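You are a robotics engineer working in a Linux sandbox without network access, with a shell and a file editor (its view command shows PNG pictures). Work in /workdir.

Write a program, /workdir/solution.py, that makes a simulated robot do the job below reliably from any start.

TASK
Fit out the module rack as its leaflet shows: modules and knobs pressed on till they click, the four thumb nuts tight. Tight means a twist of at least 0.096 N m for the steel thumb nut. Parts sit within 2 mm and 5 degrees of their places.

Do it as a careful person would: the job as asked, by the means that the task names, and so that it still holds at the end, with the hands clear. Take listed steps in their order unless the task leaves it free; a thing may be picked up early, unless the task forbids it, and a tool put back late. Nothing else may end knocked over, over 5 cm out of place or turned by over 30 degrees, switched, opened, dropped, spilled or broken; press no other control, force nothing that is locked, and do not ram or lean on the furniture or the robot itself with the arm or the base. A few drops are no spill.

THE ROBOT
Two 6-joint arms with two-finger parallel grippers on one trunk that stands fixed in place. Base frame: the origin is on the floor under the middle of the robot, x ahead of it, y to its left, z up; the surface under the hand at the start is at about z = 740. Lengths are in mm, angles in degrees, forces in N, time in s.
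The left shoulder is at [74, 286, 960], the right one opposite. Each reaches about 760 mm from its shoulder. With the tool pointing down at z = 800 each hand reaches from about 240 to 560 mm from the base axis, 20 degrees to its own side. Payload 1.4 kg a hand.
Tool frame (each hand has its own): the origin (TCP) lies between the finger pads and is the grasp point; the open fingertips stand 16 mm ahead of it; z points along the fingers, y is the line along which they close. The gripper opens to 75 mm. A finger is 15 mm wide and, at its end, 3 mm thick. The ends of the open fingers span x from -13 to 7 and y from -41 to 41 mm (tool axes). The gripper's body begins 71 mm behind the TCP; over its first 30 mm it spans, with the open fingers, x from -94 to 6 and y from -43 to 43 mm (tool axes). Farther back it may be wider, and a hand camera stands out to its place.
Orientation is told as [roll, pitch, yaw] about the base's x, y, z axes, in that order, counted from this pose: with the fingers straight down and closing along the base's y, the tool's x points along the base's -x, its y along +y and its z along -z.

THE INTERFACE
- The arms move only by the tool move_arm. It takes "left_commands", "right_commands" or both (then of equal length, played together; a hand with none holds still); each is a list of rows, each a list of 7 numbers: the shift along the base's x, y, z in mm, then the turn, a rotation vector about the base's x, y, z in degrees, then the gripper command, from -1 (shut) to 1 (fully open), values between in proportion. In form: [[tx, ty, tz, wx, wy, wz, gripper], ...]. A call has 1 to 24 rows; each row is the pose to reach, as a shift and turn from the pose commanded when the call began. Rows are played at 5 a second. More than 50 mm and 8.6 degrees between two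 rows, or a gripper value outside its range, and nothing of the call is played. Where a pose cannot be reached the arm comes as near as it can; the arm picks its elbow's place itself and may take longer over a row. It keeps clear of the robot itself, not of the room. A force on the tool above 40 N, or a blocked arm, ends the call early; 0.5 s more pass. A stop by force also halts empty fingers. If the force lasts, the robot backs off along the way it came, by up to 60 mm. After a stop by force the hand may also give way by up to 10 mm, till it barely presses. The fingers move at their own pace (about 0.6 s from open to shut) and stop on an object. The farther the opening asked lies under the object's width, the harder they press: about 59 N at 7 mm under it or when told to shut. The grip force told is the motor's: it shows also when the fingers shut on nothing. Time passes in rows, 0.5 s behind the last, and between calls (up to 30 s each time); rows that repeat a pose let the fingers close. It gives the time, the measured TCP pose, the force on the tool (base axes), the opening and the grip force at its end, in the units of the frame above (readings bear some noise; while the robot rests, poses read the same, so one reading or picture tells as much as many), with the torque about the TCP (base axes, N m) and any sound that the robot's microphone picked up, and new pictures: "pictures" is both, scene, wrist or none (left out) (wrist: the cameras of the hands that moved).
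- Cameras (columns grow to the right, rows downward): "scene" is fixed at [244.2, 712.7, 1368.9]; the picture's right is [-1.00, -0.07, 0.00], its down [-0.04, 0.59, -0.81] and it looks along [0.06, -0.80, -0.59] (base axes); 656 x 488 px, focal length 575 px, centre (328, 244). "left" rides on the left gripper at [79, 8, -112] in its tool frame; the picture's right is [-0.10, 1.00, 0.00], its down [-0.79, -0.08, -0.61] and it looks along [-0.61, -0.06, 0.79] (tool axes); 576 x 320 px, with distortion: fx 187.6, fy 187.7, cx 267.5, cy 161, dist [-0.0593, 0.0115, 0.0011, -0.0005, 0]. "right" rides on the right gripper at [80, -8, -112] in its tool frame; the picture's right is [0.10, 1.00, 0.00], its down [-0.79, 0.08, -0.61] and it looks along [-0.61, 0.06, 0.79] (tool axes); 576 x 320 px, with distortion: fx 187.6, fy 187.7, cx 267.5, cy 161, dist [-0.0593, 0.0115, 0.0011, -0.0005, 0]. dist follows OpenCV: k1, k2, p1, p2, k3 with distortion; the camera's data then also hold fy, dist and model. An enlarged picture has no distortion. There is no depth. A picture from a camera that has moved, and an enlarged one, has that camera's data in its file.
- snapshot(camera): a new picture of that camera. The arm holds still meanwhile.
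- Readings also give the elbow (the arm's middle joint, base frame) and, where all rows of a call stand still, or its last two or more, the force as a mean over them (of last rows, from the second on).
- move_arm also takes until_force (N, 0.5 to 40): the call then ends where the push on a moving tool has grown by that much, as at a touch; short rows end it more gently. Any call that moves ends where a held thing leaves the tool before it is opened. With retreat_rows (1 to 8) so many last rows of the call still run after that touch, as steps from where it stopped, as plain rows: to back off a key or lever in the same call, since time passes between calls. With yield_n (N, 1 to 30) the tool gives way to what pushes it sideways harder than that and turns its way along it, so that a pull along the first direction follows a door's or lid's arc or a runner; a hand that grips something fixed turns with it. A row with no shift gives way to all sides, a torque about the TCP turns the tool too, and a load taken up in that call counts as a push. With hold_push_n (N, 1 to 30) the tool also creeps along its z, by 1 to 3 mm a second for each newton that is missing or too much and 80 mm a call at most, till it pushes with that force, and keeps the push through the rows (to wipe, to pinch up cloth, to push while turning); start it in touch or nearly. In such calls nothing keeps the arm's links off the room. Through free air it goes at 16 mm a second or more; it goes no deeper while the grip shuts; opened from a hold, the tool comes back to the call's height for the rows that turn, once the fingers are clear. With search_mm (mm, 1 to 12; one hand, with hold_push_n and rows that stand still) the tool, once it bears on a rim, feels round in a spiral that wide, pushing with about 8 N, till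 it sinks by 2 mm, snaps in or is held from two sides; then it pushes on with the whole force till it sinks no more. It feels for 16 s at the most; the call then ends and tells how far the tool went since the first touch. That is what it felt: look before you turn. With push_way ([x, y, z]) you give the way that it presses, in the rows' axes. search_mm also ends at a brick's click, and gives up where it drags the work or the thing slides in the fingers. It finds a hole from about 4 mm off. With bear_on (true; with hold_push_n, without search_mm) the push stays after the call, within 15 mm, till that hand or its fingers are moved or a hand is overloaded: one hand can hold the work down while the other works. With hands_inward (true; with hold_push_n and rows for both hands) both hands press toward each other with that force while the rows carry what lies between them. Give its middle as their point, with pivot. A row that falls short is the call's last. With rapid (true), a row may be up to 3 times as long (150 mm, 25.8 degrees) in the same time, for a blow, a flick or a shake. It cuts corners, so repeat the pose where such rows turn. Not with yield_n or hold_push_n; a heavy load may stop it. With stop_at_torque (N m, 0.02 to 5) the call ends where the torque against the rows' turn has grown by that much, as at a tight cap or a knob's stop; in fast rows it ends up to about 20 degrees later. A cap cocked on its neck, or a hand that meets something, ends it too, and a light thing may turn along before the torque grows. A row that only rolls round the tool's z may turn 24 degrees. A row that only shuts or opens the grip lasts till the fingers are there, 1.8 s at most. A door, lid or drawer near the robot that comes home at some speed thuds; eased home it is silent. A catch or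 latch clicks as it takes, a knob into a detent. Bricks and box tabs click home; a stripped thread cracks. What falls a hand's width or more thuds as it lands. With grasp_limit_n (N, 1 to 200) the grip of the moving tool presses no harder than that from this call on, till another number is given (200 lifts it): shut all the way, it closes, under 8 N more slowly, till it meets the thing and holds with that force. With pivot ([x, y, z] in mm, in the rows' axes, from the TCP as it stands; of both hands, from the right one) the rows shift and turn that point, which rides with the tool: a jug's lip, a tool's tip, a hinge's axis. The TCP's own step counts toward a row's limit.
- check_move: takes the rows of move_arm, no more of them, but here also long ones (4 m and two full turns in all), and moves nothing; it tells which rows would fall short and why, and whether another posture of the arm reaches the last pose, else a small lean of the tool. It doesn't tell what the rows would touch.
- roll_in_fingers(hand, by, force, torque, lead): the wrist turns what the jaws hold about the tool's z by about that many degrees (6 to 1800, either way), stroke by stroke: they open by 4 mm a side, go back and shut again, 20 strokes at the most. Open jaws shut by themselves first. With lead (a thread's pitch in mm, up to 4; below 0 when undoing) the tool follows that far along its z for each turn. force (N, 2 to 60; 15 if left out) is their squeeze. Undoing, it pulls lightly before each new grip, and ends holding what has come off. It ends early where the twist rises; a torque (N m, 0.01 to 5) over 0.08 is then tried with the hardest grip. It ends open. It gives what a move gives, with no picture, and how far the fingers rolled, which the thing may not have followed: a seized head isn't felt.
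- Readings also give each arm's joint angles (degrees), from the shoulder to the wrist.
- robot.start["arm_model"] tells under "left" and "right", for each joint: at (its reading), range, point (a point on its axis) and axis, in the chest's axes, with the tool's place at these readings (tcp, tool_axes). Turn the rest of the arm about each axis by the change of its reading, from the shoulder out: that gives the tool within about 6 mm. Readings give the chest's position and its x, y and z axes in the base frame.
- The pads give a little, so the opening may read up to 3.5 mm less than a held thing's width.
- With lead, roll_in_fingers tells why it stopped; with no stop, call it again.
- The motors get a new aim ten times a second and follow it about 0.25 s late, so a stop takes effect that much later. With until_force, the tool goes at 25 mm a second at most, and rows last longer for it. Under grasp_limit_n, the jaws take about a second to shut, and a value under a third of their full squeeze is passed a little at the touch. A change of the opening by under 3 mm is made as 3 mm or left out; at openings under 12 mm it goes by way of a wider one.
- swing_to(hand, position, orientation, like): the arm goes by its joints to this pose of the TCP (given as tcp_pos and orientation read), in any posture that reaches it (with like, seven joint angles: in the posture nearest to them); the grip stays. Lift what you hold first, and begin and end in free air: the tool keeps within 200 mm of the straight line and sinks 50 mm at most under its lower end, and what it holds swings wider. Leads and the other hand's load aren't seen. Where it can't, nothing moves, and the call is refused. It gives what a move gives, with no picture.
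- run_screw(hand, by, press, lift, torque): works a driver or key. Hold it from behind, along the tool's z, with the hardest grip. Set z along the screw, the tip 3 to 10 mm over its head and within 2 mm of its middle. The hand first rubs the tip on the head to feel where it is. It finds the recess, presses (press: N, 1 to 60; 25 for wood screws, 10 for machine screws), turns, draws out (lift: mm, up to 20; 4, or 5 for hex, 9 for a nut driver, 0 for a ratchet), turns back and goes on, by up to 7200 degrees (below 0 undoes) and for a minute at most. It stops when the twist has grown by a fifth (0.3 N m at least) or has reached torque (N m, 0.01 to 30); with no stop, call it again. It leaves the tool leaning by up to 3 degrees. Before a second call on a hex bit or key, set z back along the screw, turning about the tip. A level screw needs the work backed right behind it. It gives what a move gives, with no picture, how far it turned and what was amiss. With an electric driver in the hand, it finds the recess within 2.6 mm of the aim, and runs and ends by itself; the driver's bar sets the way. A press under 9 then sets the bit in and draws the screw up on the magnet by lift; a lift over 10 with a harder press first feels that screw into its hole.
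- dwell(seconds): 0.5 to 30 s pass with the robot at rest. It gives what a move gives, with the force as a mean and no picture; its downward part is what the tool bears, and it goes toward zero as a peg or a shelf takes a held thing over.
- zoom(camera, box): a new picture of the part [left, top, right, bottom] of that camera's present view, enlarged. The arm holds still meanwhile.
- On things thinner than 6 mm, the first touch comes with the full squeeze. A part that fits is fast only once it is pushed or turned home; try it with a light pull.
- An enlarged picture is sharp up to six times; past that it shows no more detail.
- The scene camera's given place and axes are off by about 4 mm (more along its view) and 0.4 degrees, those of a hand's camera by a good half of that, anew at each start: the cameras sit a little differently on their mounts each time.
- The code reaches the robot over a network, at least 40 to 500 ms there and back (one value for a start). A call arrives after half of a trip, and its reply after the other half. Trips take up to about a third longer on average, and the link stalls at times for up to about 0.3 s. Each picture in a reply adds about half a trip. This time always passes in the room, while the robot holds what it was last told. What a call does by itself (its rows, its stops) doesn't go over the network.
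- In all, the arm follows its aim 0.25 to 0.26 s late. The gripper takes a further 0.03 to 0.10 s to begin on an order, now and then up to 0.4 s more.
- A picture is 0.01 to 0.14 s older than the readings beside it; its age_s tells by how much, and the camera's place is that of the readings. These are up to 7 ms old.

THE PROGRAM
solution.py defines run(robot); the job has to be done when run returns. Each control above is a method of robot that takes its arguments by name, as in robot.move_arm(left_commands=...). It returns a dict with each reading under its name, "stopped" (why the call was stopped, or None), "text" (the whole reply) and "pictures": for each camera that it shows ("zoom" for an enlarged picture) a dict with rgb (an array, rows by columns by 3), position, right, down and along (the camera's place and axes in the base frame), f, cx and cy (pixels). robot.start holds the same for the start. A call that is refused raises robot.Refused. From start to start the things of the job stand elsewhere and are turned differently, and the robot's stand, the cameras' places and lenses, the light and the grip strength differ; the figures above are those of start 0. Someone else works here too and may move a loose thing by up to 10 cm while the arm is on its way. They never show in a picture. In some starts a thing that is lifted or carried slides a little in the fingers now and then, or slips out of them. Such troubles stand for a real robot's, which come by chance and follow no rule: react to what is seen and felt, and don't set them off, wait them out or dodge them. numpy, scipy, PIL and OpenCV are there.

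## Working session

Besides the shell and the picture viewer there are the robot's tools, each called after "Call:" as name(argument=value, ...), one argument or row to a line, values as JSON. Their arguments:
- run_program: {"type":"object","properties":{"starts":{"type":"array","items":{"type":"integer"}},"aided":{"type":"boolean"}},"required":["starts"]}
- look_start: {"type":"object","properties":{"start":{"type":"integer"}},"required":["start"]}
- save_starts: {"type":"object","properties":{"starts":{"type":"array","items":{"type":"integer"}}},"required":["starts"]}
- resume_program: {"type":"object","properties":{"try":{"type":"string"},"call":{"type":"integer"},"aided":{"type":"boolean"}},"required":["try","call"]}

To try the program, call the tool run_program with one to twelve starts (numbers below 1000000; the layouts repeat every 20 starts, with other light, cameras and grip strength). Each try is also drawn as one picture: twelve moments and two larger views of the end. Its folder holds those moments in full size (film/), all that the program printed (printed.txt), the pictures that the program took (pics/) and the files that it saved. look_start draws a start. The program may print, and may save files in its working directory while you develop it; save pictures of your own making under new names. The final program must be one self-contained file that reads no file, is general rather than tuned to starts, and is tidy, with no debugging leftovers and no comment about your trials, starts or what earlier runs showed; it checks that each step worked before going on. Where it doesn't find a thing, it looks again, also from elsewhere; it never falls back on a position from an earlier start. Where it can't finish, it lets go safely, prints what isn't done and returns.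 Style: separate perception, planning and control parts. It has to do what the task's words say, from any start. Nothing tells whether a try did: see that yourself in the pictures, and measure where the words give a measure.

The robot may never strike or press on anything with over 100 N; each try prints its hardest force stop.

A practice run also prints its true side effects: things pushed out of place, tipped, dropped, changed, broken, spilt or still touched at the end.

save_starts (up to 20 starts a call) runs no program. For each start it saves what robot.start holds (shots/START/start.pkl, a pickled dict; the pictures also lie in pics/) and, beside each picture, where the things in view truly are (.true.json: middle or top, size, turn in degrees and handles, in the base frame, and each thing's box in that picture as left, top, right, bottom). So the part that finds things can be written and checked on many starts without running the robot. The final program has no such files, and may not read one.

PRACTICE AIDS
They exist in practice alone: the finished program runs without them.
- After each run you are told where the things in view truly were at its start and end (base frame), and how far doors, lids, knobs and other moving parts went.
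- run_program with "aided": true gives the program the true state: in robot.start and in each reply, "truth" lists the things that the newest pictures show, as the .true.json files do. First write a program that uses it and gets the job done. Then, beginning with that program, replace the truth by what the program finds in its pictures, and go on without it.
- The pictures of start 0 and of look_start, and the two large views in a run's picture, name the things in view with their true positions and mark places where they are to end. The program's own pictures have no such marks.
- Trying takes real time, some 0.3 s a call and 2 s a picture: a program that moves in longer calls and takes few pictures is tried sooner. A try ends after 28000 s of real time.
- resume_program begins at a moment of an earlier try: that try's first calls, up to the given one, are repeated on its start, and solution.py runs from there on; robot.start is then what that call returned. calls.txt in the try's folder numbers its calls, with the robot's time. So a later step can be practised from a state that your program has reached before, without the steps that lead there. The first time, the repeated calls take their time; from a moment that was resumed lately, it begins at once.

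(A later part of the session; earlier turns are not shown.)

View /workdir/tmp/m0.png

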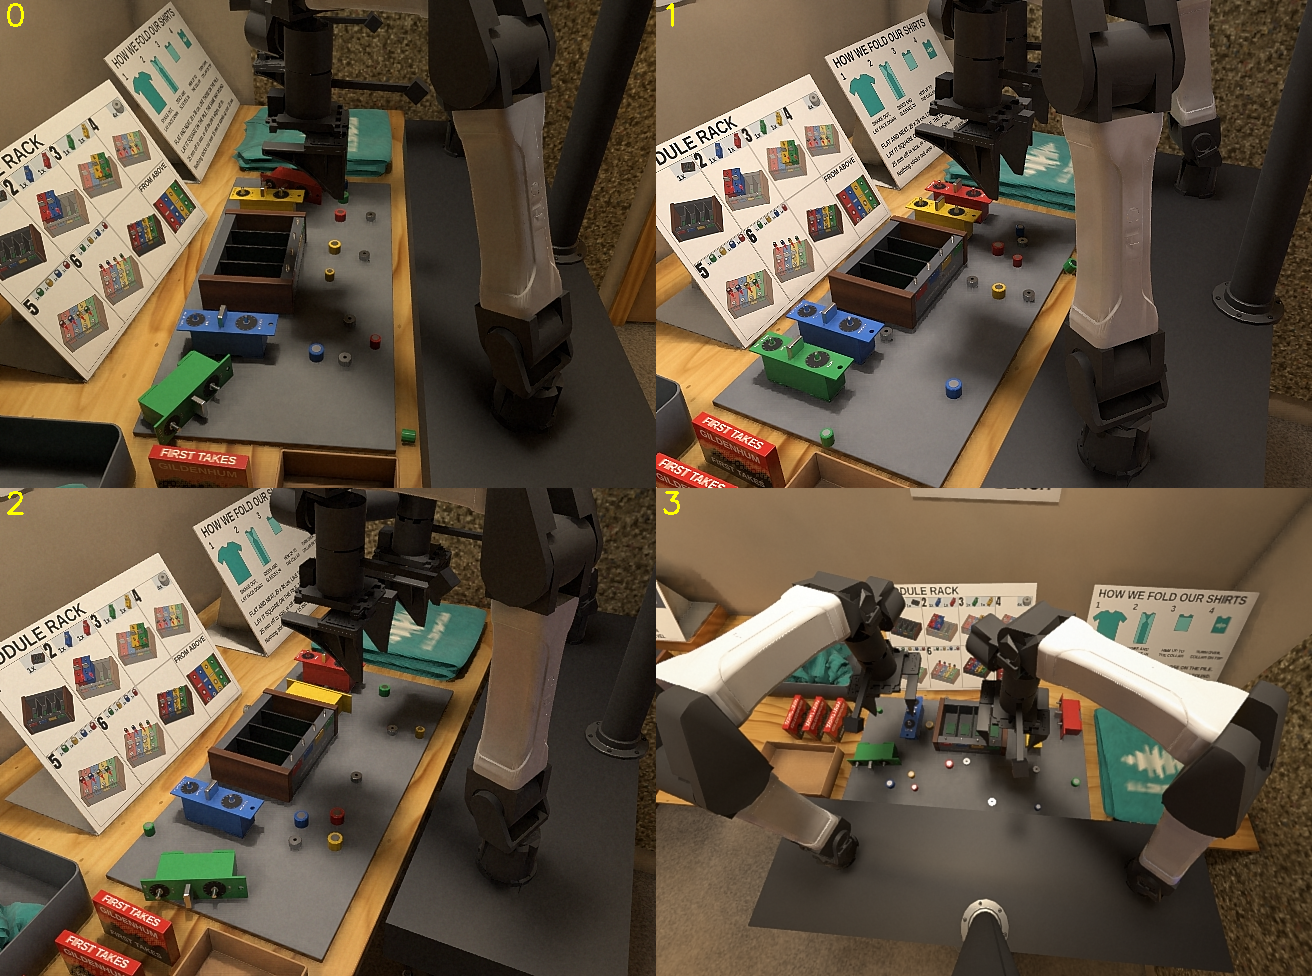

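View /workdir/tmp/m1.png

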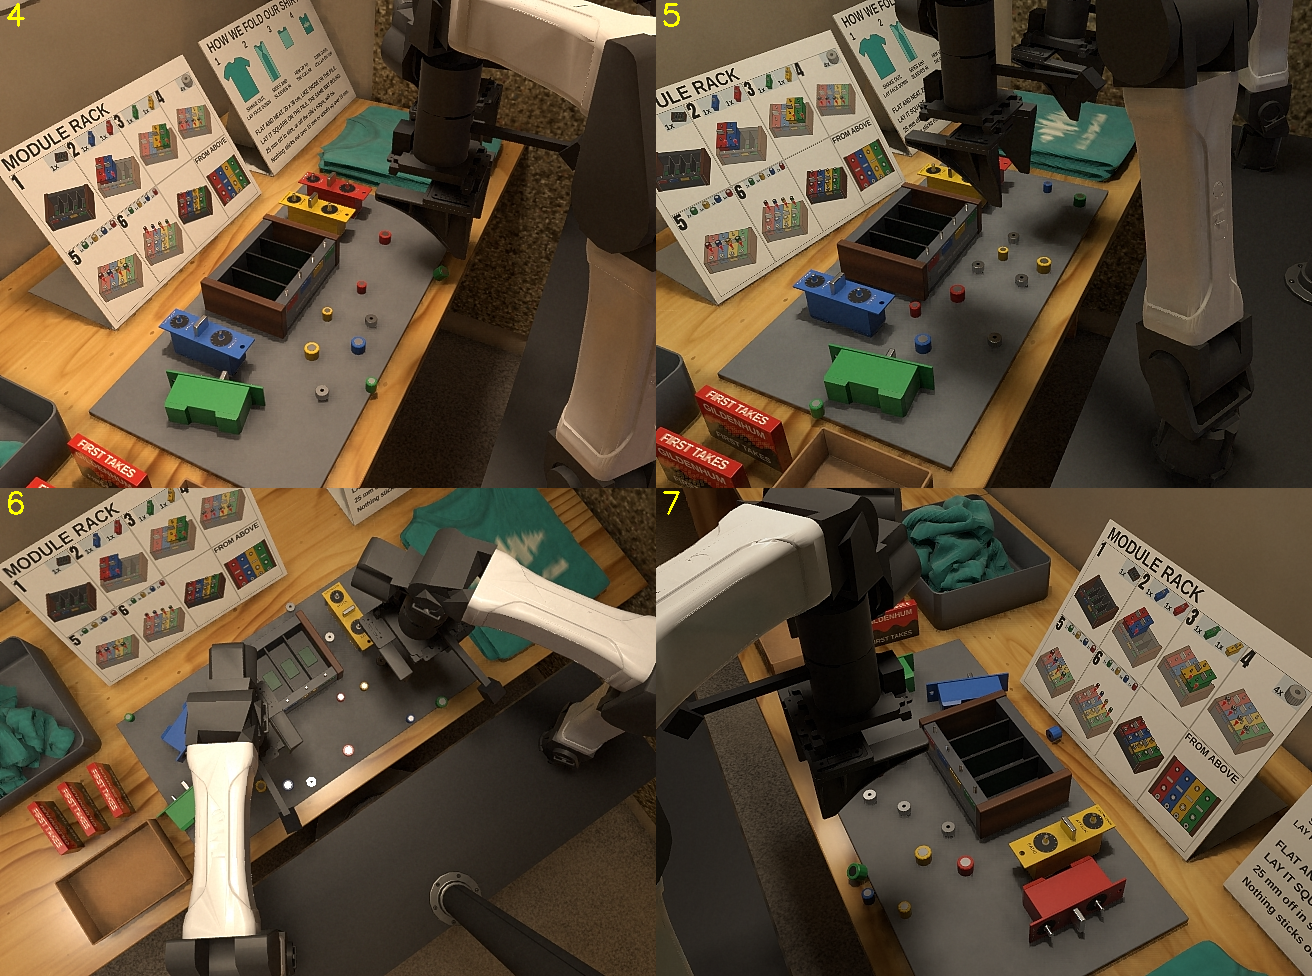

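View /workdir/tmp/m2.png

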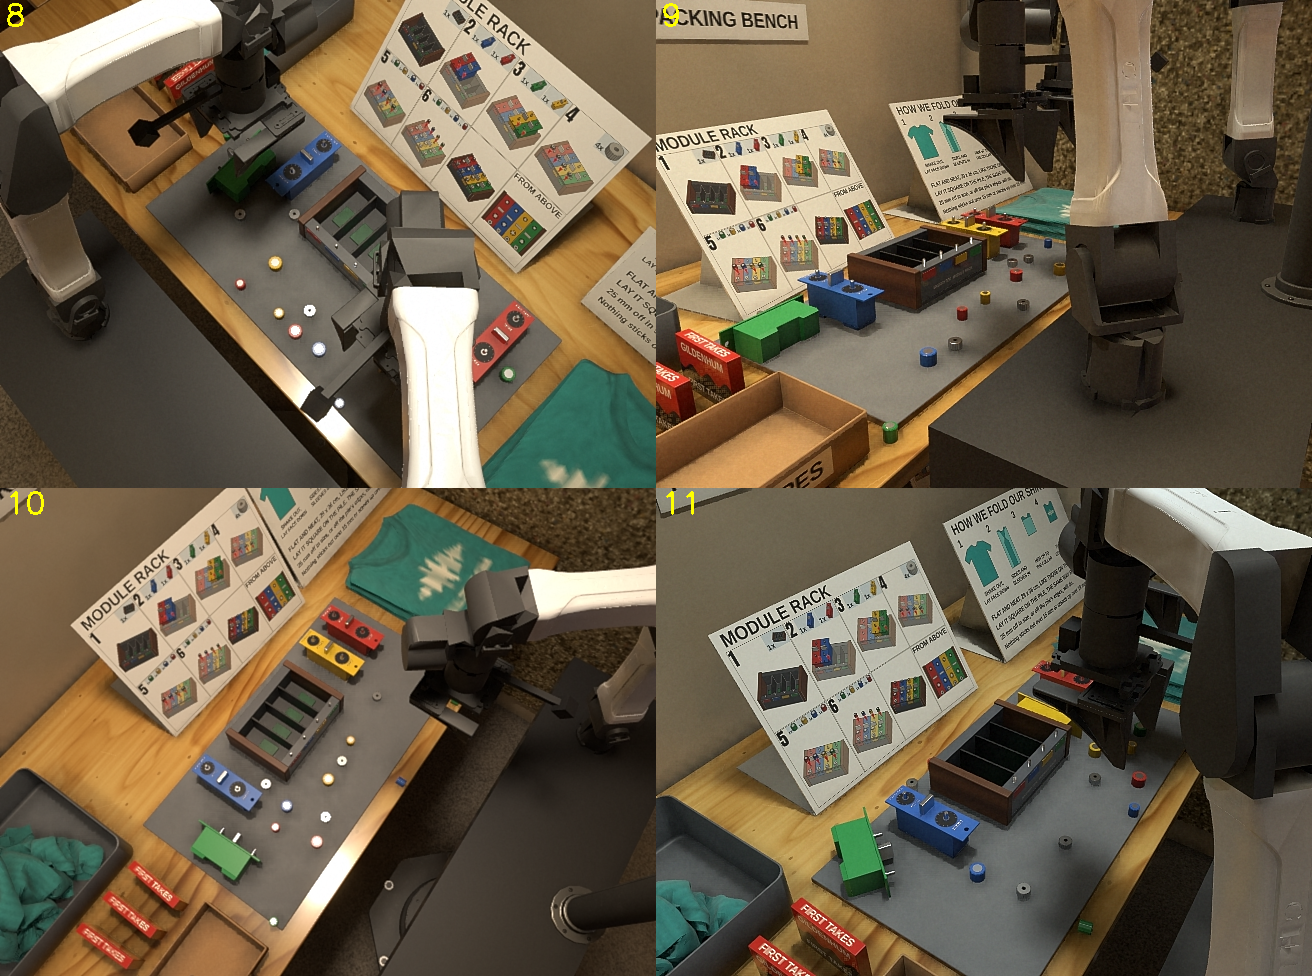

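View /workdir/tmp/m3.png

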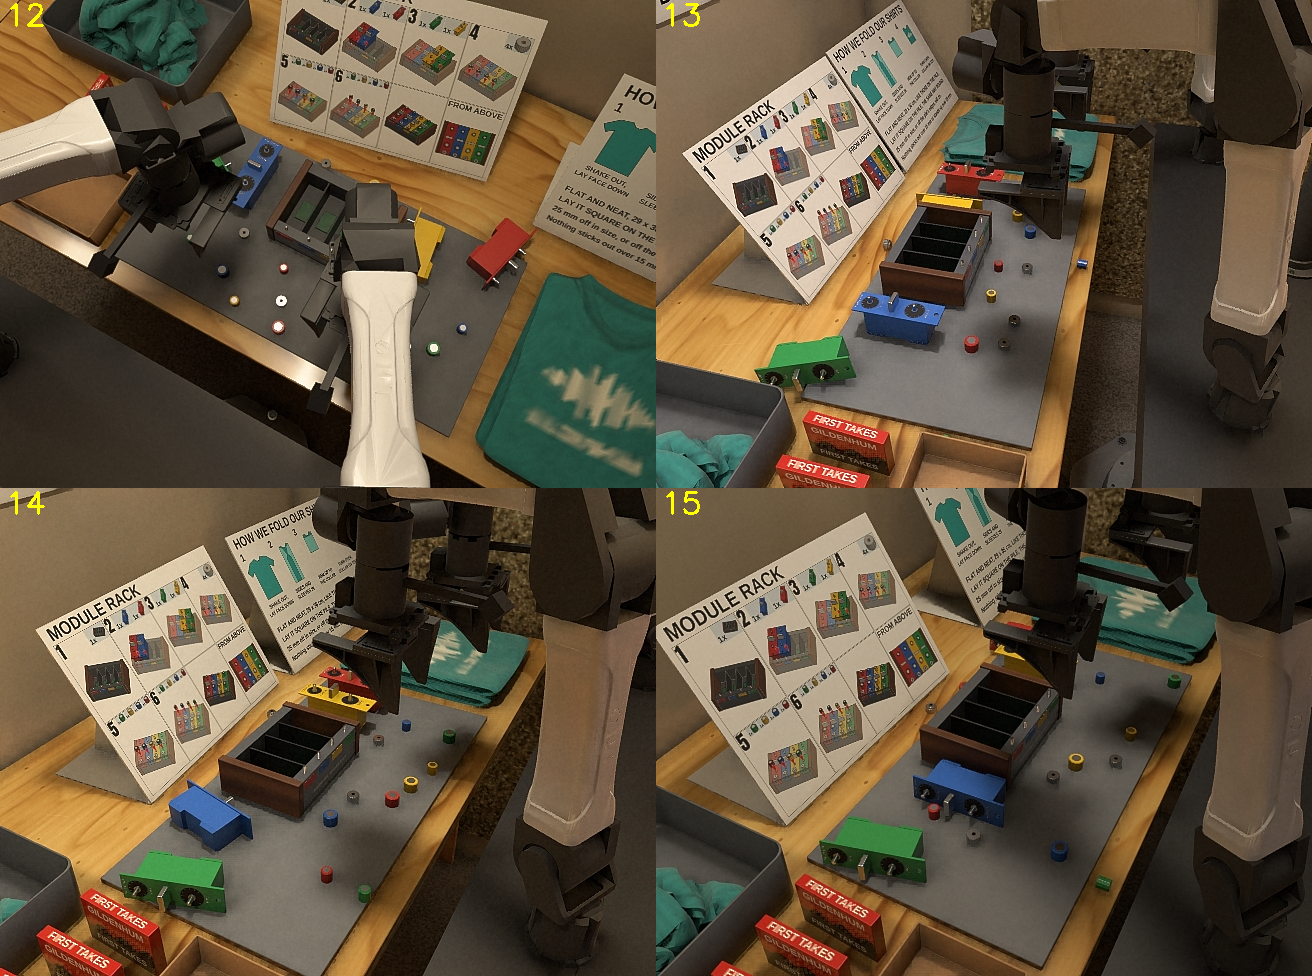

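View /workdir/tmp/m4.png

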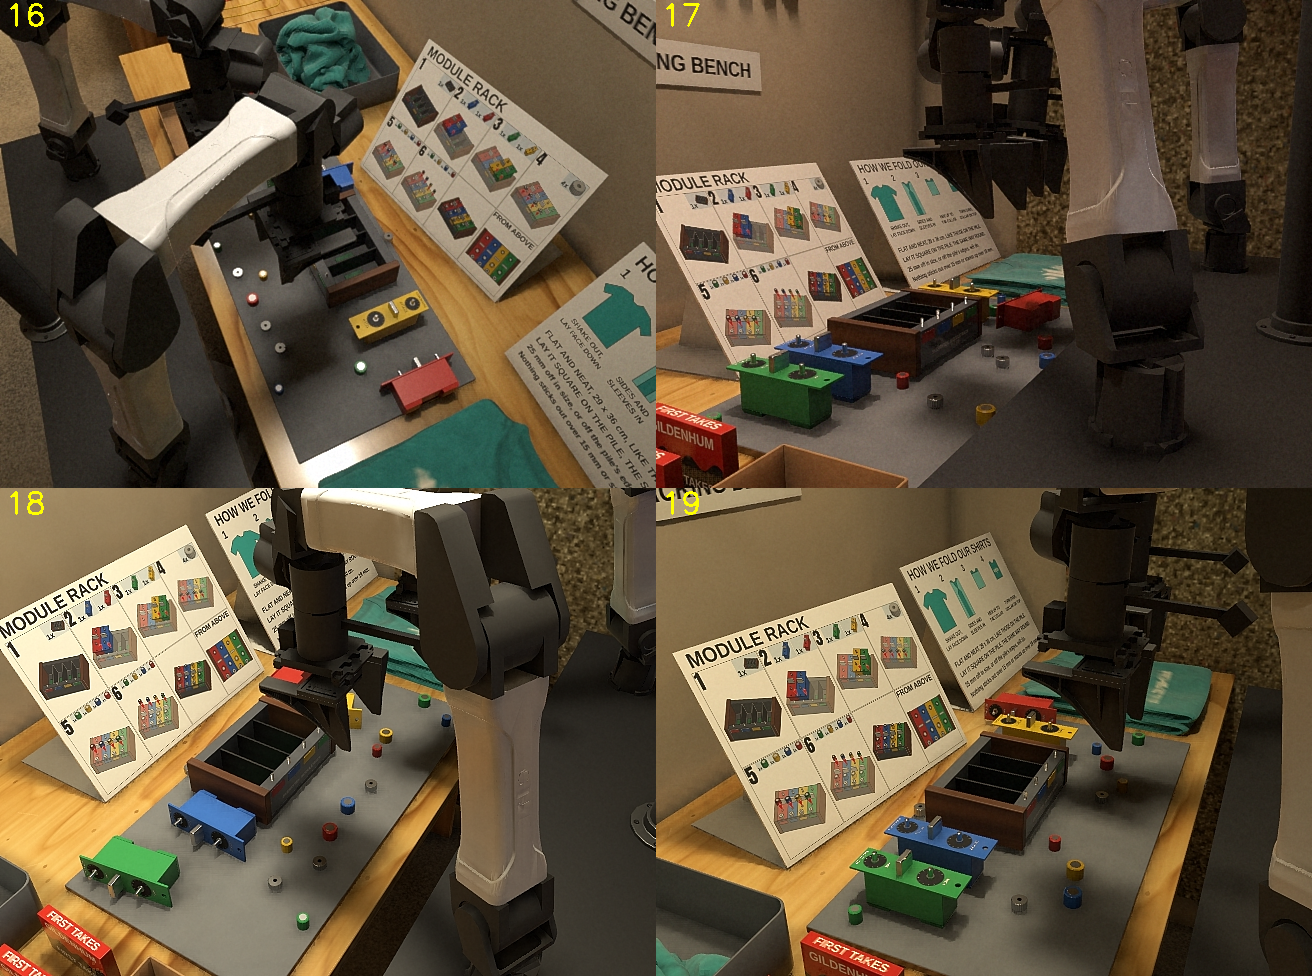

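```bash
cd /workdir; cat > solution.py <<'E'
import numpy as np, cv2
def run(robot):
    print([m for m in dir(robot) if not m.startswith('_')])
    print(robot.start.keys())
    for t in robot.start.get('truth',[]): print(t)
    boxes=[[0,50,270,340],[10,120,120,230],[70,110,180,220],[120,70,230,180],[70,200,180,310],[110,170,220,280],[160,130,270,240],[190,210,350,340],[150,300,270,380],[290,290,400,410],[150,340,280,440]]
    for b in boxes:
        r=robot.zoom(camera='scene',box=b)
        p=r['pictures']['zoom']; print({k:(v if k!='rgb' else v.shape) for k,v in p.items()}); print(r['text'])
E
```

```text
(no output)
```

Call:
run_program(
  starts=[4],
  aided=true,
)

```text
start 4: the program ran to its end; ended at 1 s after 11 calls; force stops 0; side effects: none; picture: runs/003_start4/film.png
truly, at the start (base frame, mm): red module middle [571.0, -225.0, 786.0], turned -90.0 degrees; large red knob middle [445.0, -172.0, 758.0], turned 114.0 degrees; small red knob middle [430.0, -34.0, 758.0], turned 125.0 degrees; steel thumb nut middle [394.0, 180.0, 756.0], turned -87.0 degrees; blue module middle [571.0, 190.0, 786.0], turned -90.0 degrees; large blue knob middle [384.0, 82.0, 758.0], turned -121.0 degrees; small blue knob middle [320.0, -240.0, 748.0], turned 91.0 degrees; steel thumb nut middle [387.0, 27.0, 756.0], turned 92.0 degrees; yellow module middle [571.0, -150.0, 786.0], turned -90.0 degrees; large yellow knob middle [440.0, 122.0, 758.0], turned 11.0 degrees; small yellow knob middle [453.0, 45.0, 758.0], turned -110.0 degrees; steel thumb nut middle [647.0, -104.0, 756.0], turned -43.0 degrees; green module middle [518.0, 259.0, 770.0], turned 104.0 degrees; large green knob middle [326.0, -129.0, 753.0], turned 72.0 degrees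; small green knob middle [339.0, 139.0, 758.0], turned 25.0 degrees; steel thumb nut middle [588.0, -105.0, 756.0], turned 31.0 degrees
truly, at the end (base frame, mm): red module middle [571.0, -225.0, 786.0], turned -90.0 degrees; large red knob middle [445.0, -172.0, 758.0], turned 114.0 degrees; small red knob middle [430.0, -34.0, 758.0], turned 125.0 degrees; steel thumb nut middle [394.0, 180.0, 756.0], turned -87.0 degrees; blue module middle [571.0, 190.0, 786.0], turned -90.0 degrees; large blue knob middle [384.0, 82.0, 758.0], turned -121.0 degrees; small blue knob middle [320.0, -240.0, 748.0], turned 91.0 degrees; steel thumb nut middle [387.0, 27.0, 756.0], turned 92.0 degrees; yellow module middle [571.0, -150.0, 786.0], turned -90.0 degrees; large yellow knob middle [440.0, 122.0, 758.0], turned 11.0 degrees; small yellow knob middle [453.0, 45.0, 758.0], turned -110.0 degrees; steel thumb nut middle [647.0, -104.0, 756.0], turned -43.0 degrees; green module middle [518.0, 259.0, 770.0], turned 104.0 degrees; large green knob middle [326.0, -129.0, 753.0], turned 72.0 degrees; small green knob middle [339.0, 139.0, 758.0], turned 25.0 degrees; steel thumb nut middle [588.0, -105.0, 756.0], turned 31.0 degrees
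': 594.5, 'age_s': 0.142, 'rgb': (488, 656, 3)}
4.44 times; it has an f, cx and cy of its own
{'position': array([ 157.2,  631. , 1430.5]), 'right': array([-0.896, -0.444,  0.   ]), 'down': array([-0.2807,  0.5664, -0.7748]), 'along': array([ 0.344 , -0.6943, -0.6322]), 'f': 2679.8, 'cx': 1006.8, 'cy': 771.9, 'age_s': 0.142, 'rgb': (488, 656, 3)}
4.44 times; it has an f, cx and cy of its own
{'position': array([ 157.2,  631. , 1430.5]), 'right': array([-0.896, -0.444,  0.   ]), 'down': array([-0.2807,  0.5664, -0.7748]), 'along': array([ 0.344 , -0.6943, -0.6322]), 'f': 2679.8, 'cx': 1228.6, 'cy': 195.2, 'age_s': 0.128, 'rgb': (488, 656, 3)}
4.44 times; it has an f, cx and cy of its own
{'position': array([ 157.2,  631. , 1430.5]), 'right': array([-0.896, -0.444,  0.   ]), 'down': array([-0.2807,  0.5664, -0.7748]), 'along': array([ 0.344 , -0.6943, -0.6322]), 'f': 2679.8, 'cx': 1051.1, 'cy': 328.3, 'age_s': 0.128, 'rgb': (488, 656, 3)}
4.44 times; it has an f, cx and cy of its own
{'position': array([ 157.2,  631. , 1430.5]), 'right': array([-0.896, -0.444,  0.   ]), 'down': array([-0.2807,  0.5664, -0.7748]), 'along': array([ 0.344 , -0.6943, -0.6322]), 'f': 2679.8, 'cx': 829.3, 'cy': 505.7, 'age_s': 0.128, 'rgb': (488, 656, 3)}
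4.44 times; it has an f, cx and cy of its own
{'position': array([ 157.2,  631. , 1430.5]), 'right': array([-0.896, -0.444,  0.   ]), 'down': array([-0.2807,  0.5664, -0.7748]), 'along': array([ 0.344 , -0.6943, -0.6322]), 'f': 2267.5, 'cx': 545.7, 'cy': 127.6, 'age_s': 0.138, 'rgb': (488, 656, 3)}
3.75 times; it has an f, cx and cy of its own
{'position': array([ 157.2,  631. , 1430.5]), 'right': array([-0.896, -0.444,  0.   ]), 'down': array([-0.2807,  0.5664, -0.7748]), 'along': array([ 0.344 , -0.6943, -0.6322]), 'f': 3302.2, 'cx': 973.1, 'cy': -280.8, 'age_s': 0.115, 'rgb': (488, 656, 3)}
5.47 times; it has an f, cx and cy of its own
{'position': array([ 157.2,  631. , 1430.5]), 'right': array([-0.896, -0.444,  0.   ]), 'down': array([-0.2807,  0.5664, -0.7748]), 'along': array([ 0.344 , -0.6943, -0.6322]), 'f': 2456.5, 'cx': 258.9, 'cy': -187.1, 'age_s': 0.115, 'rgb': (488, 656, 3)}
4.07 times; it has an f, cx and cy of its own
{'position': array([ 157.2,  631. , 1430.5]), 'right': array([-0.896, -0.444,  0.   ]), 'down': array([-0.2807,  0.5664, -0.7748]), 'along': array([ 0.344 , -0.6943, -0.6322]), 'f': 2947.8, 'cx': 879.4, 'cy': -468.5, 'age_s': 0.125, 'rgb': (488, 656, 3)}
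4.88 times; it has an f, cx and cy of its own
```

```bash
cd /workdir; ls runs/003_start4 runs/003_start4/*/; head -c 2500 runs/003_start4/printed.txt; cat runs/003_start4/calls.txt | head -5
```

```text
runs/003_start4:
calls.txt
film
film.png
pics
printed.txt
solution.py

runs/003_start4/film/:
00_0s.png
01_0s.png
02_0s.png
03_0s.png
04_0s.png
05_0s.png
06_1s.png
07_1s.png
08_1s.png
09_1s.png
10_1s.png
11_1s.png

runs/003_start4/pics/:
000_left.json
000_left.png
000_right.json
000_right.png
000_scene.json
000_scene.png
001_zoom.json
001_zoom.png
002_zoom.json
002_zoom.png
003_zoom.json
003_zoom.png
004_zoom.json
004_zoom.png
005_zoom.json
005_zoom.png
006_zoom.json
006_zoom.png
007_zoom.json
007_zoom.png
008_zoom.json
008_zoom.png
009_zoom.json
009_zoom.png
010_zoom.json
010_zoom.png
011_zoom.json
011_zoom.png
['Refused', 'start']
dict_keys(['stopped', 'text', 'clock', 'left_tcp_pos', 'left_orientation', 'left_contact_force', 'left_moment', 'left_opening', 'left_grip_force', 'left_joint angles', 'left_elbow', 'right_tcp_pos', 'right_orientation', 'right_contact_force', 'right_moment', 'right_opening', 'right_grip_force', 'right_joint angles', 'right_elbow', 'chest position', 'chest axes', 'truth', 'pictures', 'arm_model'])
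{'name': 'red module', 'centre': [571.0, -225.0, 786.0], 'size': [41.0, 136.0, 73.0], 'yaw': -90.0, 'tilt': 0, 'foot_top_z': [750.0, 823.0]}
{'name': 'large red knob', 'centre': [445.0, -172.0, 758.0], 'size': [22.0, 22.0, 17.0], 'yaw': 114.0, 'tilt': 0, 'foot_top_z': [750.0, 767.0]}
{'name': 'small red knob', 'centre': [430.0, -34.0, 758.0], 'size': [16.0, 16.0, 17.0], 'yaw': 125.0, 'tilt': 0, 'foot_top_z': [750.0, 767.0]}
{'name': 'steel thumb nut', 'centre': [394.0, 180.0, 756.0], 'size': [19.0, 19.0, 13.0], 'yaw': -87.0, 'tilt': 0, 'foot_top_z': [750.0, 763.0]}
{'name': 'blue module', 'centre': [571.0, 190.0, 786.0], 'size': [41.0, 136.0, 73.0], 'yaw': -90.0, 'tilt': 0, 'foot_top_z': [750.0, 823.0]}
{'name': 'large blue knob', 'centre': [384.0, 82.0, 758.0], 'size': [22.0, 22.0, 17.0], 'yaw': -121.0, 'tilt': 0, 'foot_top_z': [750.0, 767.0]}
{'name': 'small blue knob', 'centre': [320.0, -240.0, 748.0], 'size': [16.0, 16.0, 17.0], 'yaw': 91.0, 'tilt': 90, 'foot_top_z': [738.0, 759.0]}
{'name': 'steel thumb nut', 'centre': [387.0, 27.0, 756.0], 'size': [19.0, 19.0, 13.0], 'yaw': 92.0, 'tilt': 0, 'foot_top_z': [750.0, 763.0]}
{'name': 'yellow module', 'centre': [571.0, -150.0, 786.0], 'size': [41.0, 136.0, 73.0], 'yaw': -90.0, 'tilt': 0, 'foot_top_z': [750.0, 823.0]}
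{'name': 'large yellow knob', 'centre': [440.0, 122.0, 758.0], 'size': [22.0, 22.0, 17.0], 'yaw': 11.0, 'tilt': 0, 'foot_top_z': [750.0, 767.0]}
{'name': 'small yellow knob', 'centre': [453.0, 45.0, 758.0], 'size': [16.0, 16.0, 17.0], 'yaw': -110.0, 'tilt': 0, 'foot_top_z': [750.0, 767.0]}
{'name': 'steel thumb nut', 'centre': [647.0, -104.0, 756.0], 'size': [19.0, 19.0, 13.0], 'yaw': -43.0, 'tilt': 0, 'foot_top_z': [750.0, 763.0]}
{'name': 'green module', 'centre': [518.0, 259.0, 770.0], 'size': [41.0, 136.0, 73.0], 'yaw': 104.0, 'tilt': 88, 'foot_top_z': [748.0, 791.0]}
{'name': 'large green knob', 'centre': [326.0, -129.0, 753.0], 'size': [22.0, 22.0, 17.0], 'yaw': 72.0, 'tilt': 35, 'foot_top_z': [738.0, 768.0]}
{'name': 'small green knob', 'centre': [339.0, 139.0, 758.0], 'siz1 0.1 s zoom
2 0.2 s zoom
3 0.3 s zoom
4 0.4 s zoom
5 0.5 s zoom
```

View /workdir/runs/003_start4/film.png

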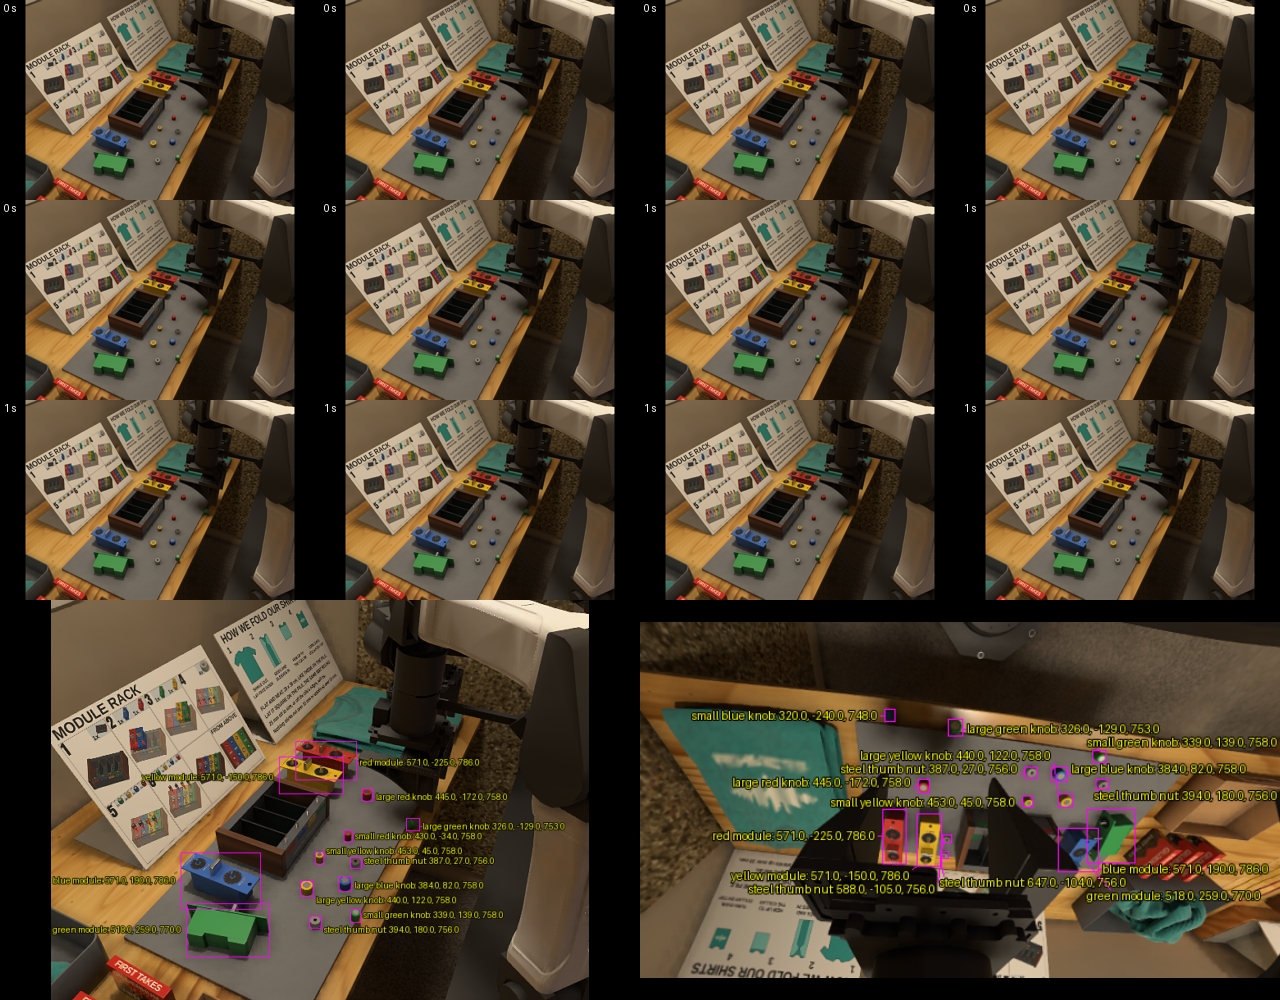

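```bash
cd /workdir; cat > tmp/mm.py <<'E'
import sys, cv2, numpy as np
# mm.py out cols scale files...
out=sys.argv[1]; cols=int(sys.argv[2]); sc=float(sys.argv[3]); fs=sys.argv[4:]
ims=[cv2.imread(f) for f in fs]
ims=[cv2.resize(i,None,fx=sc,fy=sc,interpolation=cv2.INTER_AREA if sc<1 else cv2.INTER_CUBIC) for i in ims]
H=max(i.shape[0] for i in ims); W=max(i.shape[1] for i in ims)
rows=(len(ims)+cols-1)//cols
M=np.zeros((rows*H,cols*W,3),np.uint8)
for k,i in enumerate(ims):
    r,c=divmod(k,cols); M[r*H:r*H+i.shape[0],c*W:c*W+i.shape[1]]=i
    cv2.putText(M,fs[k].split('/')[-1][:-4],(c*W+3,r*H+12),0,0.4,(0,255,255),1)
cv2.imwrite(out,M)
E
P=runs/003_start4/pics; python3 tmp/mm.py tmp/a.png 2 1 $P/002_zoom.png $P/003_zoom.png $P/004_zoom.png $P/005_zoom.png $P/006_zoom.png $P/007_zoom.png;  python3 tmp/mm.py tmp/b.png 2 1 $P/008_zoom.png $P/009_zoom.png $P/010_zoom.png $P/011_zoom.png
```

```text
(no output)
```

View /workdir/tmp/a.png

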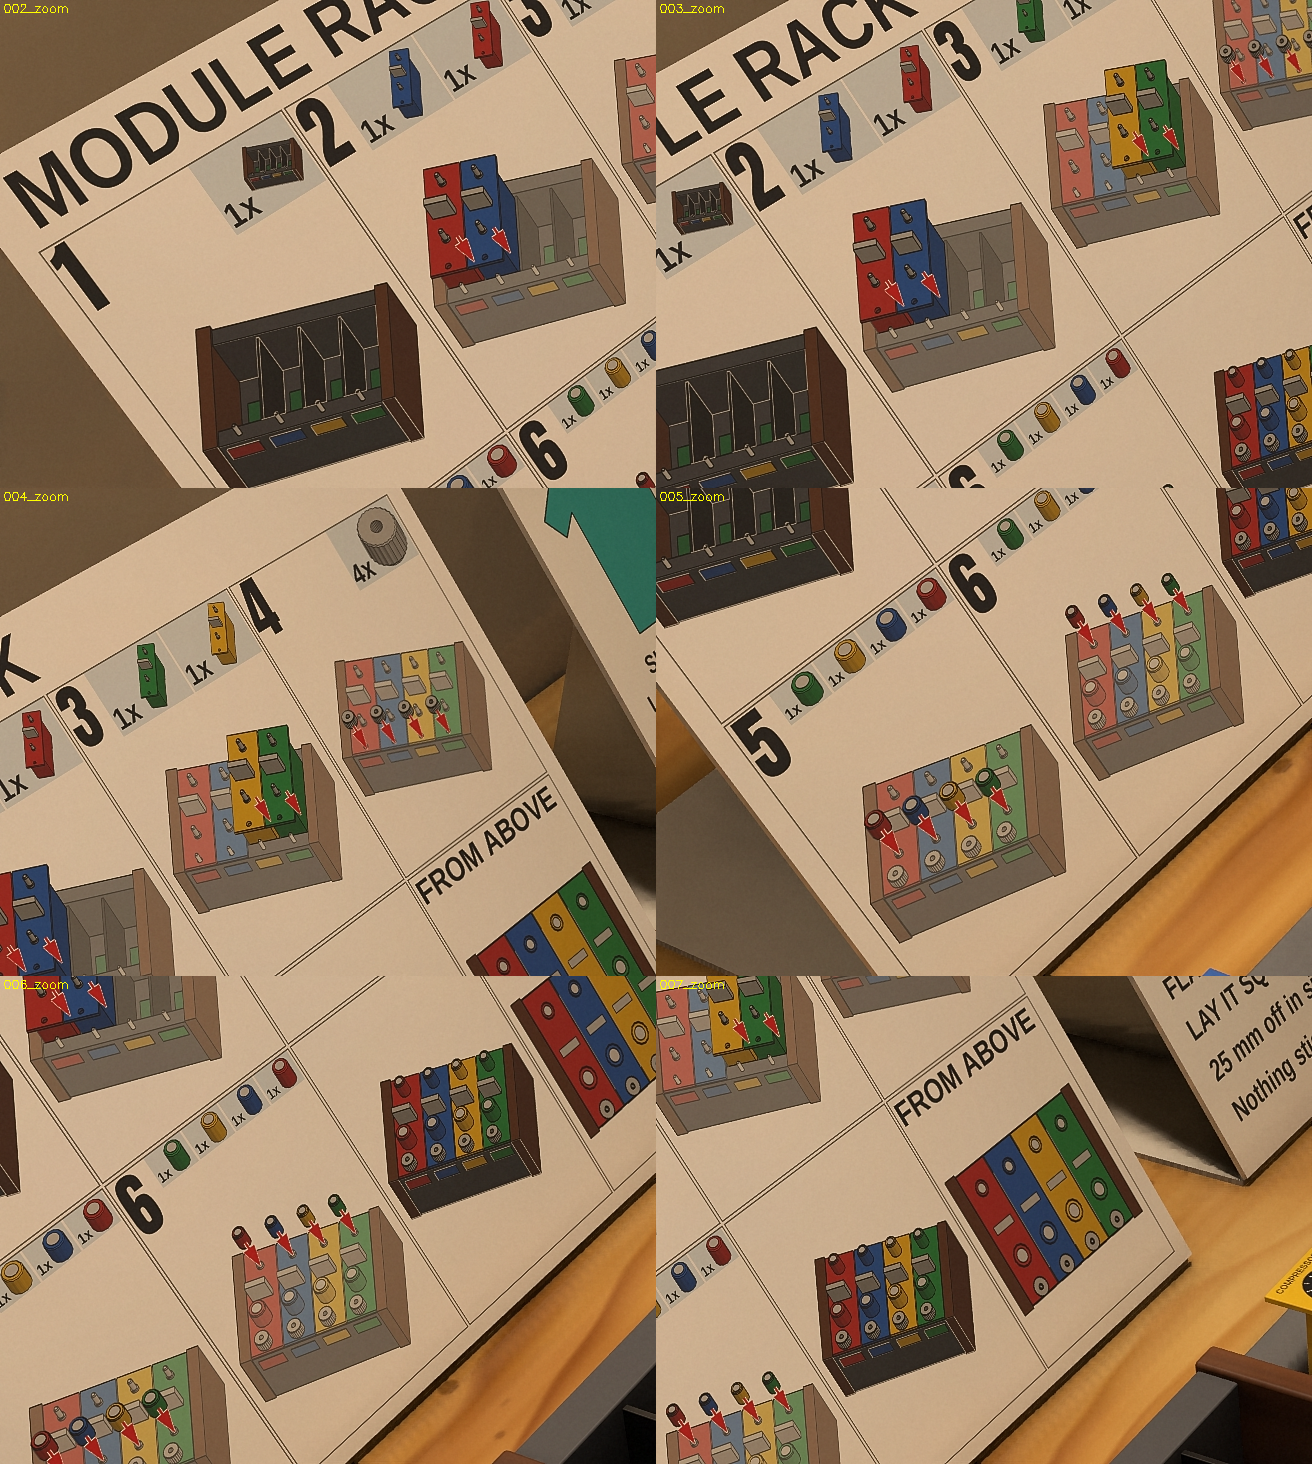

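View /workdir/tmp/b.png

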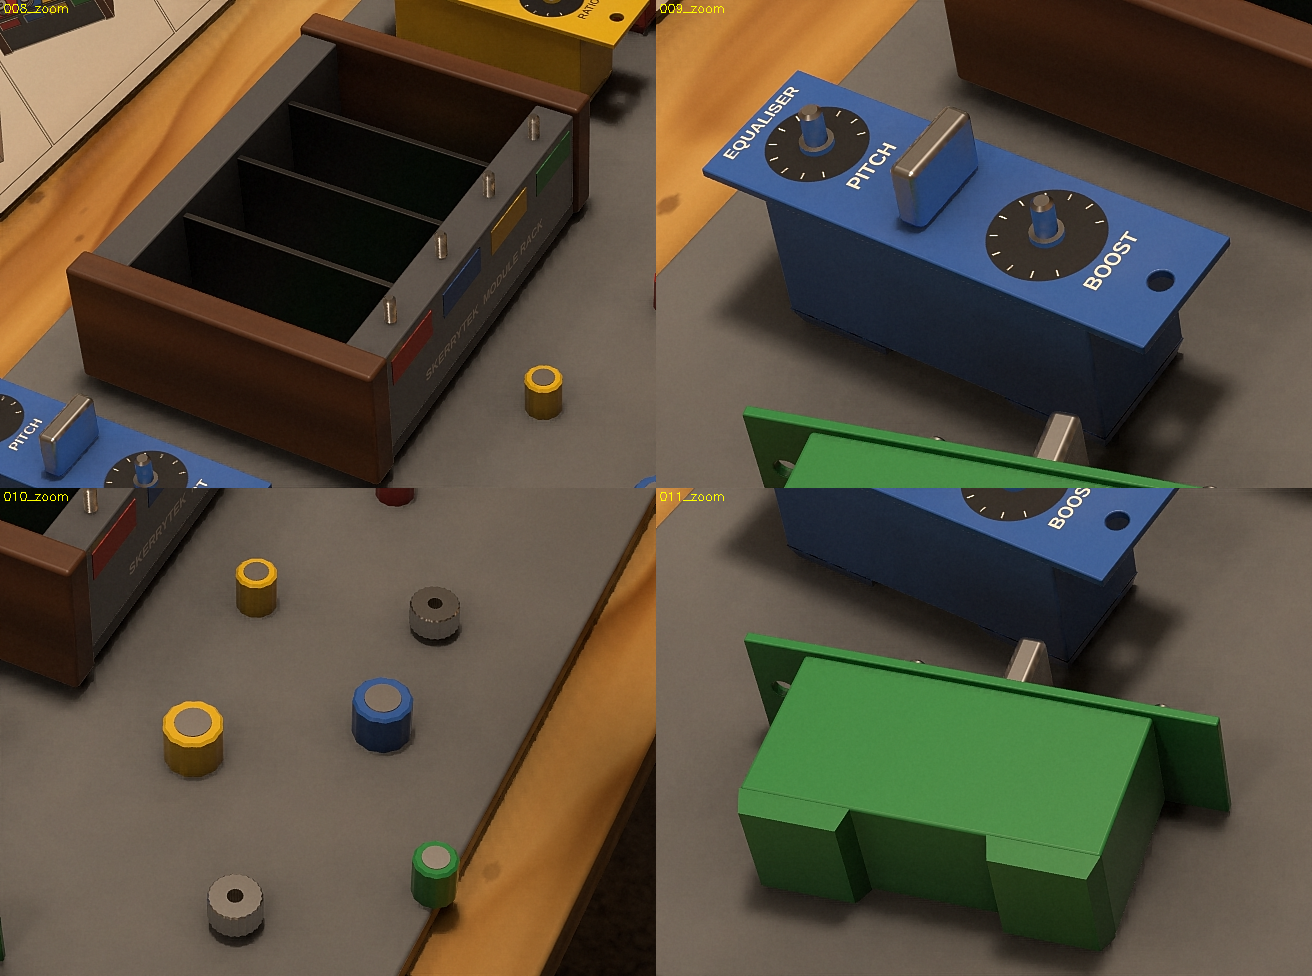

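```bash
cd /workdir; python3 -c "import mujoco" ; pip list 2>/dev/null | head -40; which gcc cc g++
cat > tmp/kin0.py <<'E'
import pickle, numpy as np
from scipy.spatial.transform import Rotation as Ro
np.set_printoptions(precision=2,suppress=True)
for s in [0,1,5]:
  st=pickle.load(open(f'shots/{s}/start.pkl','rb'))
  for h in ['left','right']:
    m=st['arm_model'][h]
    P=np.array(m['point']);A=np.array(m['axis']);tcp=np.array(m['tcp']);T=np.array(m['tool_axes'])
    q0=np.array([0,0,0,90,0,90,0.]); dq=q0-np.array(m['at'])
    for i in range(7):
        if i==2: continue
        R=Ro.from_rotvec(A[i]/np.linalg.norm(A[i])*np.radians(dq[i])).as_matrix()
        for j in range(i+1,7):
            P[j]=P[i]+R@(P[j]-P[i]); A[j]=R@A[j]
        tcp=P[i]+R@(tcp-P[i]); T=T@R.T
    print(s,h);print(np.hstack([P,A]));print(tcp,T.ravel())
E
python3 tmp/kin0.py
```

```text
0 left
[[ 60.   300.   -40.9    0.     0.    -1.  ]
 [ 79.94 299.98   0.    -0.     1.     0.  ]
 [ 79.94 299.98   0.     0.     0.     0.  ]
 [ 79.95 299.97 264.04  -0.     1.    -0.  ]
 [324.95 300.01 324.06  -0.     1.    -0.  ]
 [399.02 299.96 363.59  -0.    -0.     1.  ]
 [434.25 300.04 324.1   -1.    -0.    -0.  ]]
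[565.28 300.05 280.06] [ 0. -0. -1. -0.  1. -0.  1.  0.  0.]
0 right
[[  60.   -300.    -40.9     0.      0.      1.  ]
 [  80.03 -299.97    0.     -0.      1.      0.  ]
 [  80.03 -299.97    0.      0.      0.      0.  ]
 [  80.01 -299.96  264.04   -0.      1.      0.  ]
 [ 325.03 -299.95  324.01   -0.      1.      0.  ]
 [ 399.08 -299.95  363.49   -0.     -0.     -1.  ]
 [ 434.33 -299.95  324.      1.      0.     -0.  ]]
[ 565.35 -299.97  279.93] [-0.  0. -1. -0.  1.  0.  1.  0. -0.]
1 left
[[ 60.   300.   -40.9    0.     0.    -1.  ]
 [ 79.98 300.    -0.     0.     1.     0.  ]
 [ 79.98 300.    -0.     0.     0.     0.  ]
 [ 79.99 299.99 264.01   0.     1.    -0.  ]
 [324.97 299.95 324.05   0.     1.    -0.  ]
 [399.02 300.01 363.61  -0.     0.     1.  ]
 [434.27 299.97 324.04  -1.    -0.    -0.  ]]
[565.33 300.01 280.12] [ 0.  0. -1. -0.  1.  0.  1.  0.  0.]
1 right
[[  60.   -300.    -40.9     0.      0.      1.  ]
 [  79.96 -299.94   -0.      0.      1.      0.  ]
 [  79.96 -299.94   -0.      0.      0.      0.  ]
 [  80.02 -299.96  263.98    0.      1.      0.  ]
 [ 325.01 -300.    323.93    0.      1.      0.  ]
 [ 398.99 -300.04  363.41   -0.     -0.     -1.  ]
 [ 434.32 -300.05  323.92    1.     -0.     -0.  ]]
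[ 565.31 -300.03  279.89] [-0.  0. -1.  0.  1.  0.  1. -0. -0.]
5 left
[[ 60.   300.   -40.9    0.     0.    -1.  ]
 [ 80.05 299.98  -0.     0.     1.     0.  ]
 [ 80.05 299.98  -0.     0.     0.     0.  ]
 [ 79.95 299.95 263.99   0.     1.     0.  ]
 [325.02 299.93 323.99   0.     1.     0.  ]
 [399.   299.97 363.5   -0.    -0.     1.  ]
 [434.32 299.97 323.94  -1.     0.    -0.  ]]
[565.26 299.9  279.93] [ 0.  0. -1.  0.  1. -0.  1. -0.  0.]
5 right
[[  60.   -300.    -40.9     0.      0.      1.  ]
 [  79.95 -299.99    0.      0.      1.      0.  ]
 [  79.95 -299.99    0.      0.      0.      0.  ]
 [  79.95 -299.95  264.03    0.      1.      0.  ]
 [ 324.98 -300.03  324.05    0.      1.     -0.  ]
 [ 398.98 -300.03  363.57    0.      0.     -1.  ]
 [ 434.3  -299.98  324.03    1.     -0.      0.  ]]
[ 565.27 -300.01  280.09] [ 0.  0. -1.  0.  1.  0.  1. -0.  0.]which: no gcc in (/usr/local/sbin:/usr/local/bin:/usr/sbin:/usr/bin:/sbin:/bin)
which: no cc in (/usr/local/sbin:/usr/local/bin:/usr/sbin:/usr/bin:/sbin:/bin)
which: no g++ in (/usr/local/sbin:/usr/local/bin:/usr/sbin:/usr/bin:/sbin:/bin)
```

```bash
mkdir -p /workdir/src; cd /workdir; cat > src/x_base.py <<'E'
import numpy as np, cv2, pickle, time
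from scipy.spatial.transform import Rotation as Ro
np.set_printoptions(precision=1,suppress=True,linewidth=200)
R0=np.diag([-1.,1,-1])
def rv(v): return Ro.from_rotvec(np.radians(v)).as_matrix()
def lg(R): return np.degrees(Ro.from_matrix(R).as_rotvec())
def ori(rpy): return Ro.from_euler('xyz',rpy,degrees=True).as_matrix()@R0
def tool(yaw=0,tilt=0,roll=0): return rv([0,0,yaw])@rv([0,-tilt,0])@rv([roll,0,0])@R0
class Bot:
    def __init__(s,robot):
        s.r=robot; s.last=robot.start; s.log=[]; s.npic=0
        s.cmd={h:s.pose(h) for h in ('left','right')}; s.grip={'left':1.,'right':1.}
        s.log.append(('start',{},s.strip(robot.start),0,dict(s.cmd)))
    def strip(s,r):
        d={k:v for k,v in r.items() if k!='pictures'}
        d['pictures']={c:{k:v for k,v in p.items() if k!='rgb'} for c,p in r.get('pictures',{}).items()}
        return d
    def pose(s,h): return np.array(s.last[h+'_tcp_pos']),ori(s.last[h+'_orientation'])
    def call(s,name,**kw):
        r=getattr(s.r,name)(**kw)
        if 'left_tcp_pos' in r: s.last=r
        if r.get('pictures'): s.npic+=1
        s.log.append((name,kw,s.strip(r),s.npic,dict(s.cmd)))
        return r
    def save(s): pickle.dump(s.log,open('log.pkl','wb'))
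    def go(s,h,p=None,R=None,g=None,step=40,astep=7,hold=0,**kw):
        p0,Rc=s.cmd[h]
        p=p0 if p is None else np.array(p,float); R=Rc if R is None else R
        if g is not None: s.grip[h]=g
        while True:
            p0,Rc=s.cmd[h]
            d=p-p0; w=lg(R@Rc.T)
            n=max(1,int(np.ceil(max(np.linalg.norm(d)/step,np.linalg.norm(w)/astep))))
            m=min(n,24-hold)
            rows=[[*(d*k/n),*(w*k/n),s.grip[h]] for k in range(1,m+1)]
            rows+=[rows[-1]]*hold
            s.cmd[h]=(p0+d*m/n,rv(w*m/n)@Rc)
            r=s.call('move_arm',**{h+'_commands':[[float(x) for x in row] for row in rows]},**kw)
            if r['stopped']:
                print('STOP',r['stopped']); s.cmd[h]=s.pose(h); break
            if m==n: break
        return r
    def rel(s,h,d=(0,0,0),w=(0,0,0),**kw):
        p,R=s.cmd[h]; return s.go(h,p+np.array(d),rv(w)@R,**kw)
    def show(s,h,tag=''):
        p,R=s.pose(h); pc,Rc=s.cmd[h]
        print(tag,h[0],'t=%.1f'%s.last['clock'],'p',p,'err',p-pc,lg(R@Rc.T),'F',np.array(s.last[h+'_contact_force']),'M',s.last[h+'_moment'],'op',s.last[h+'_opening'],s.last[h+'_grip_force'])
    def zoom(s,cam,k,c=(267,161)):
        w,hh=(576/k,320/k) if cam!='scene' else (656/k,488/k)
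        return s.call('zoom',camera=cam,box=[int(c[0]-w/2),int(c[1]-hh/2),int(c[0]+w/2),int(c[1]+hh/2)])
E
cat > src/x1.py <<'E'
def run(robot):
    b=Bot(robot)
    try:
        r=b.go('left',[250,450,1000],tool(0)); b.show('left'); print(r['text'])
        r=b.call('check_move',right_commands=[[400,100,-150,0,0,0,1]]); print(r)
        h='right'
        for p,yaw,tilt in [([380,-50,950],0,0),([380,-50,900],30,0),([440,0,880],0,0),([440,0,880],0,25),([440,0,880],60,0),([440,0,880],90,0),([440,0,880],-40,0),([400,-150,880],0,0),([400,-150,880],0,-20),([400,-150,900],0,35),([300,-150,850],0,0),([300,50,850],0,0),([460,-150,860],0,0)]:
            b.go(h,p,tool(yaw,tilt)); b.show(h,'%d %d'%(yaw,tilt))
            r=b.call('snapshot',camera=h)
            r=b.zoom(h,2,(267,130))
        print(r['text'],r.keys(),r['pictures']['zoom']['rgb'].shape)
        b.go(h,[440,0,880],tool(0))
        for d in [(1,0,0)]*6+[(-1,0,0)]*8+[(0,1,0)]*6+[(0,-1,0)]*8+[(0,0,1)]*6+[(0,0,-1)]*8:
            b.rel(h,np.array(d)*1.5); b.show(h)
        b.call('dwell',seconds=3); b.show(h)
    finally: b.save()
E
cat src/x_base.py src/x1.py > solution.py
```

```text
(no output)
```

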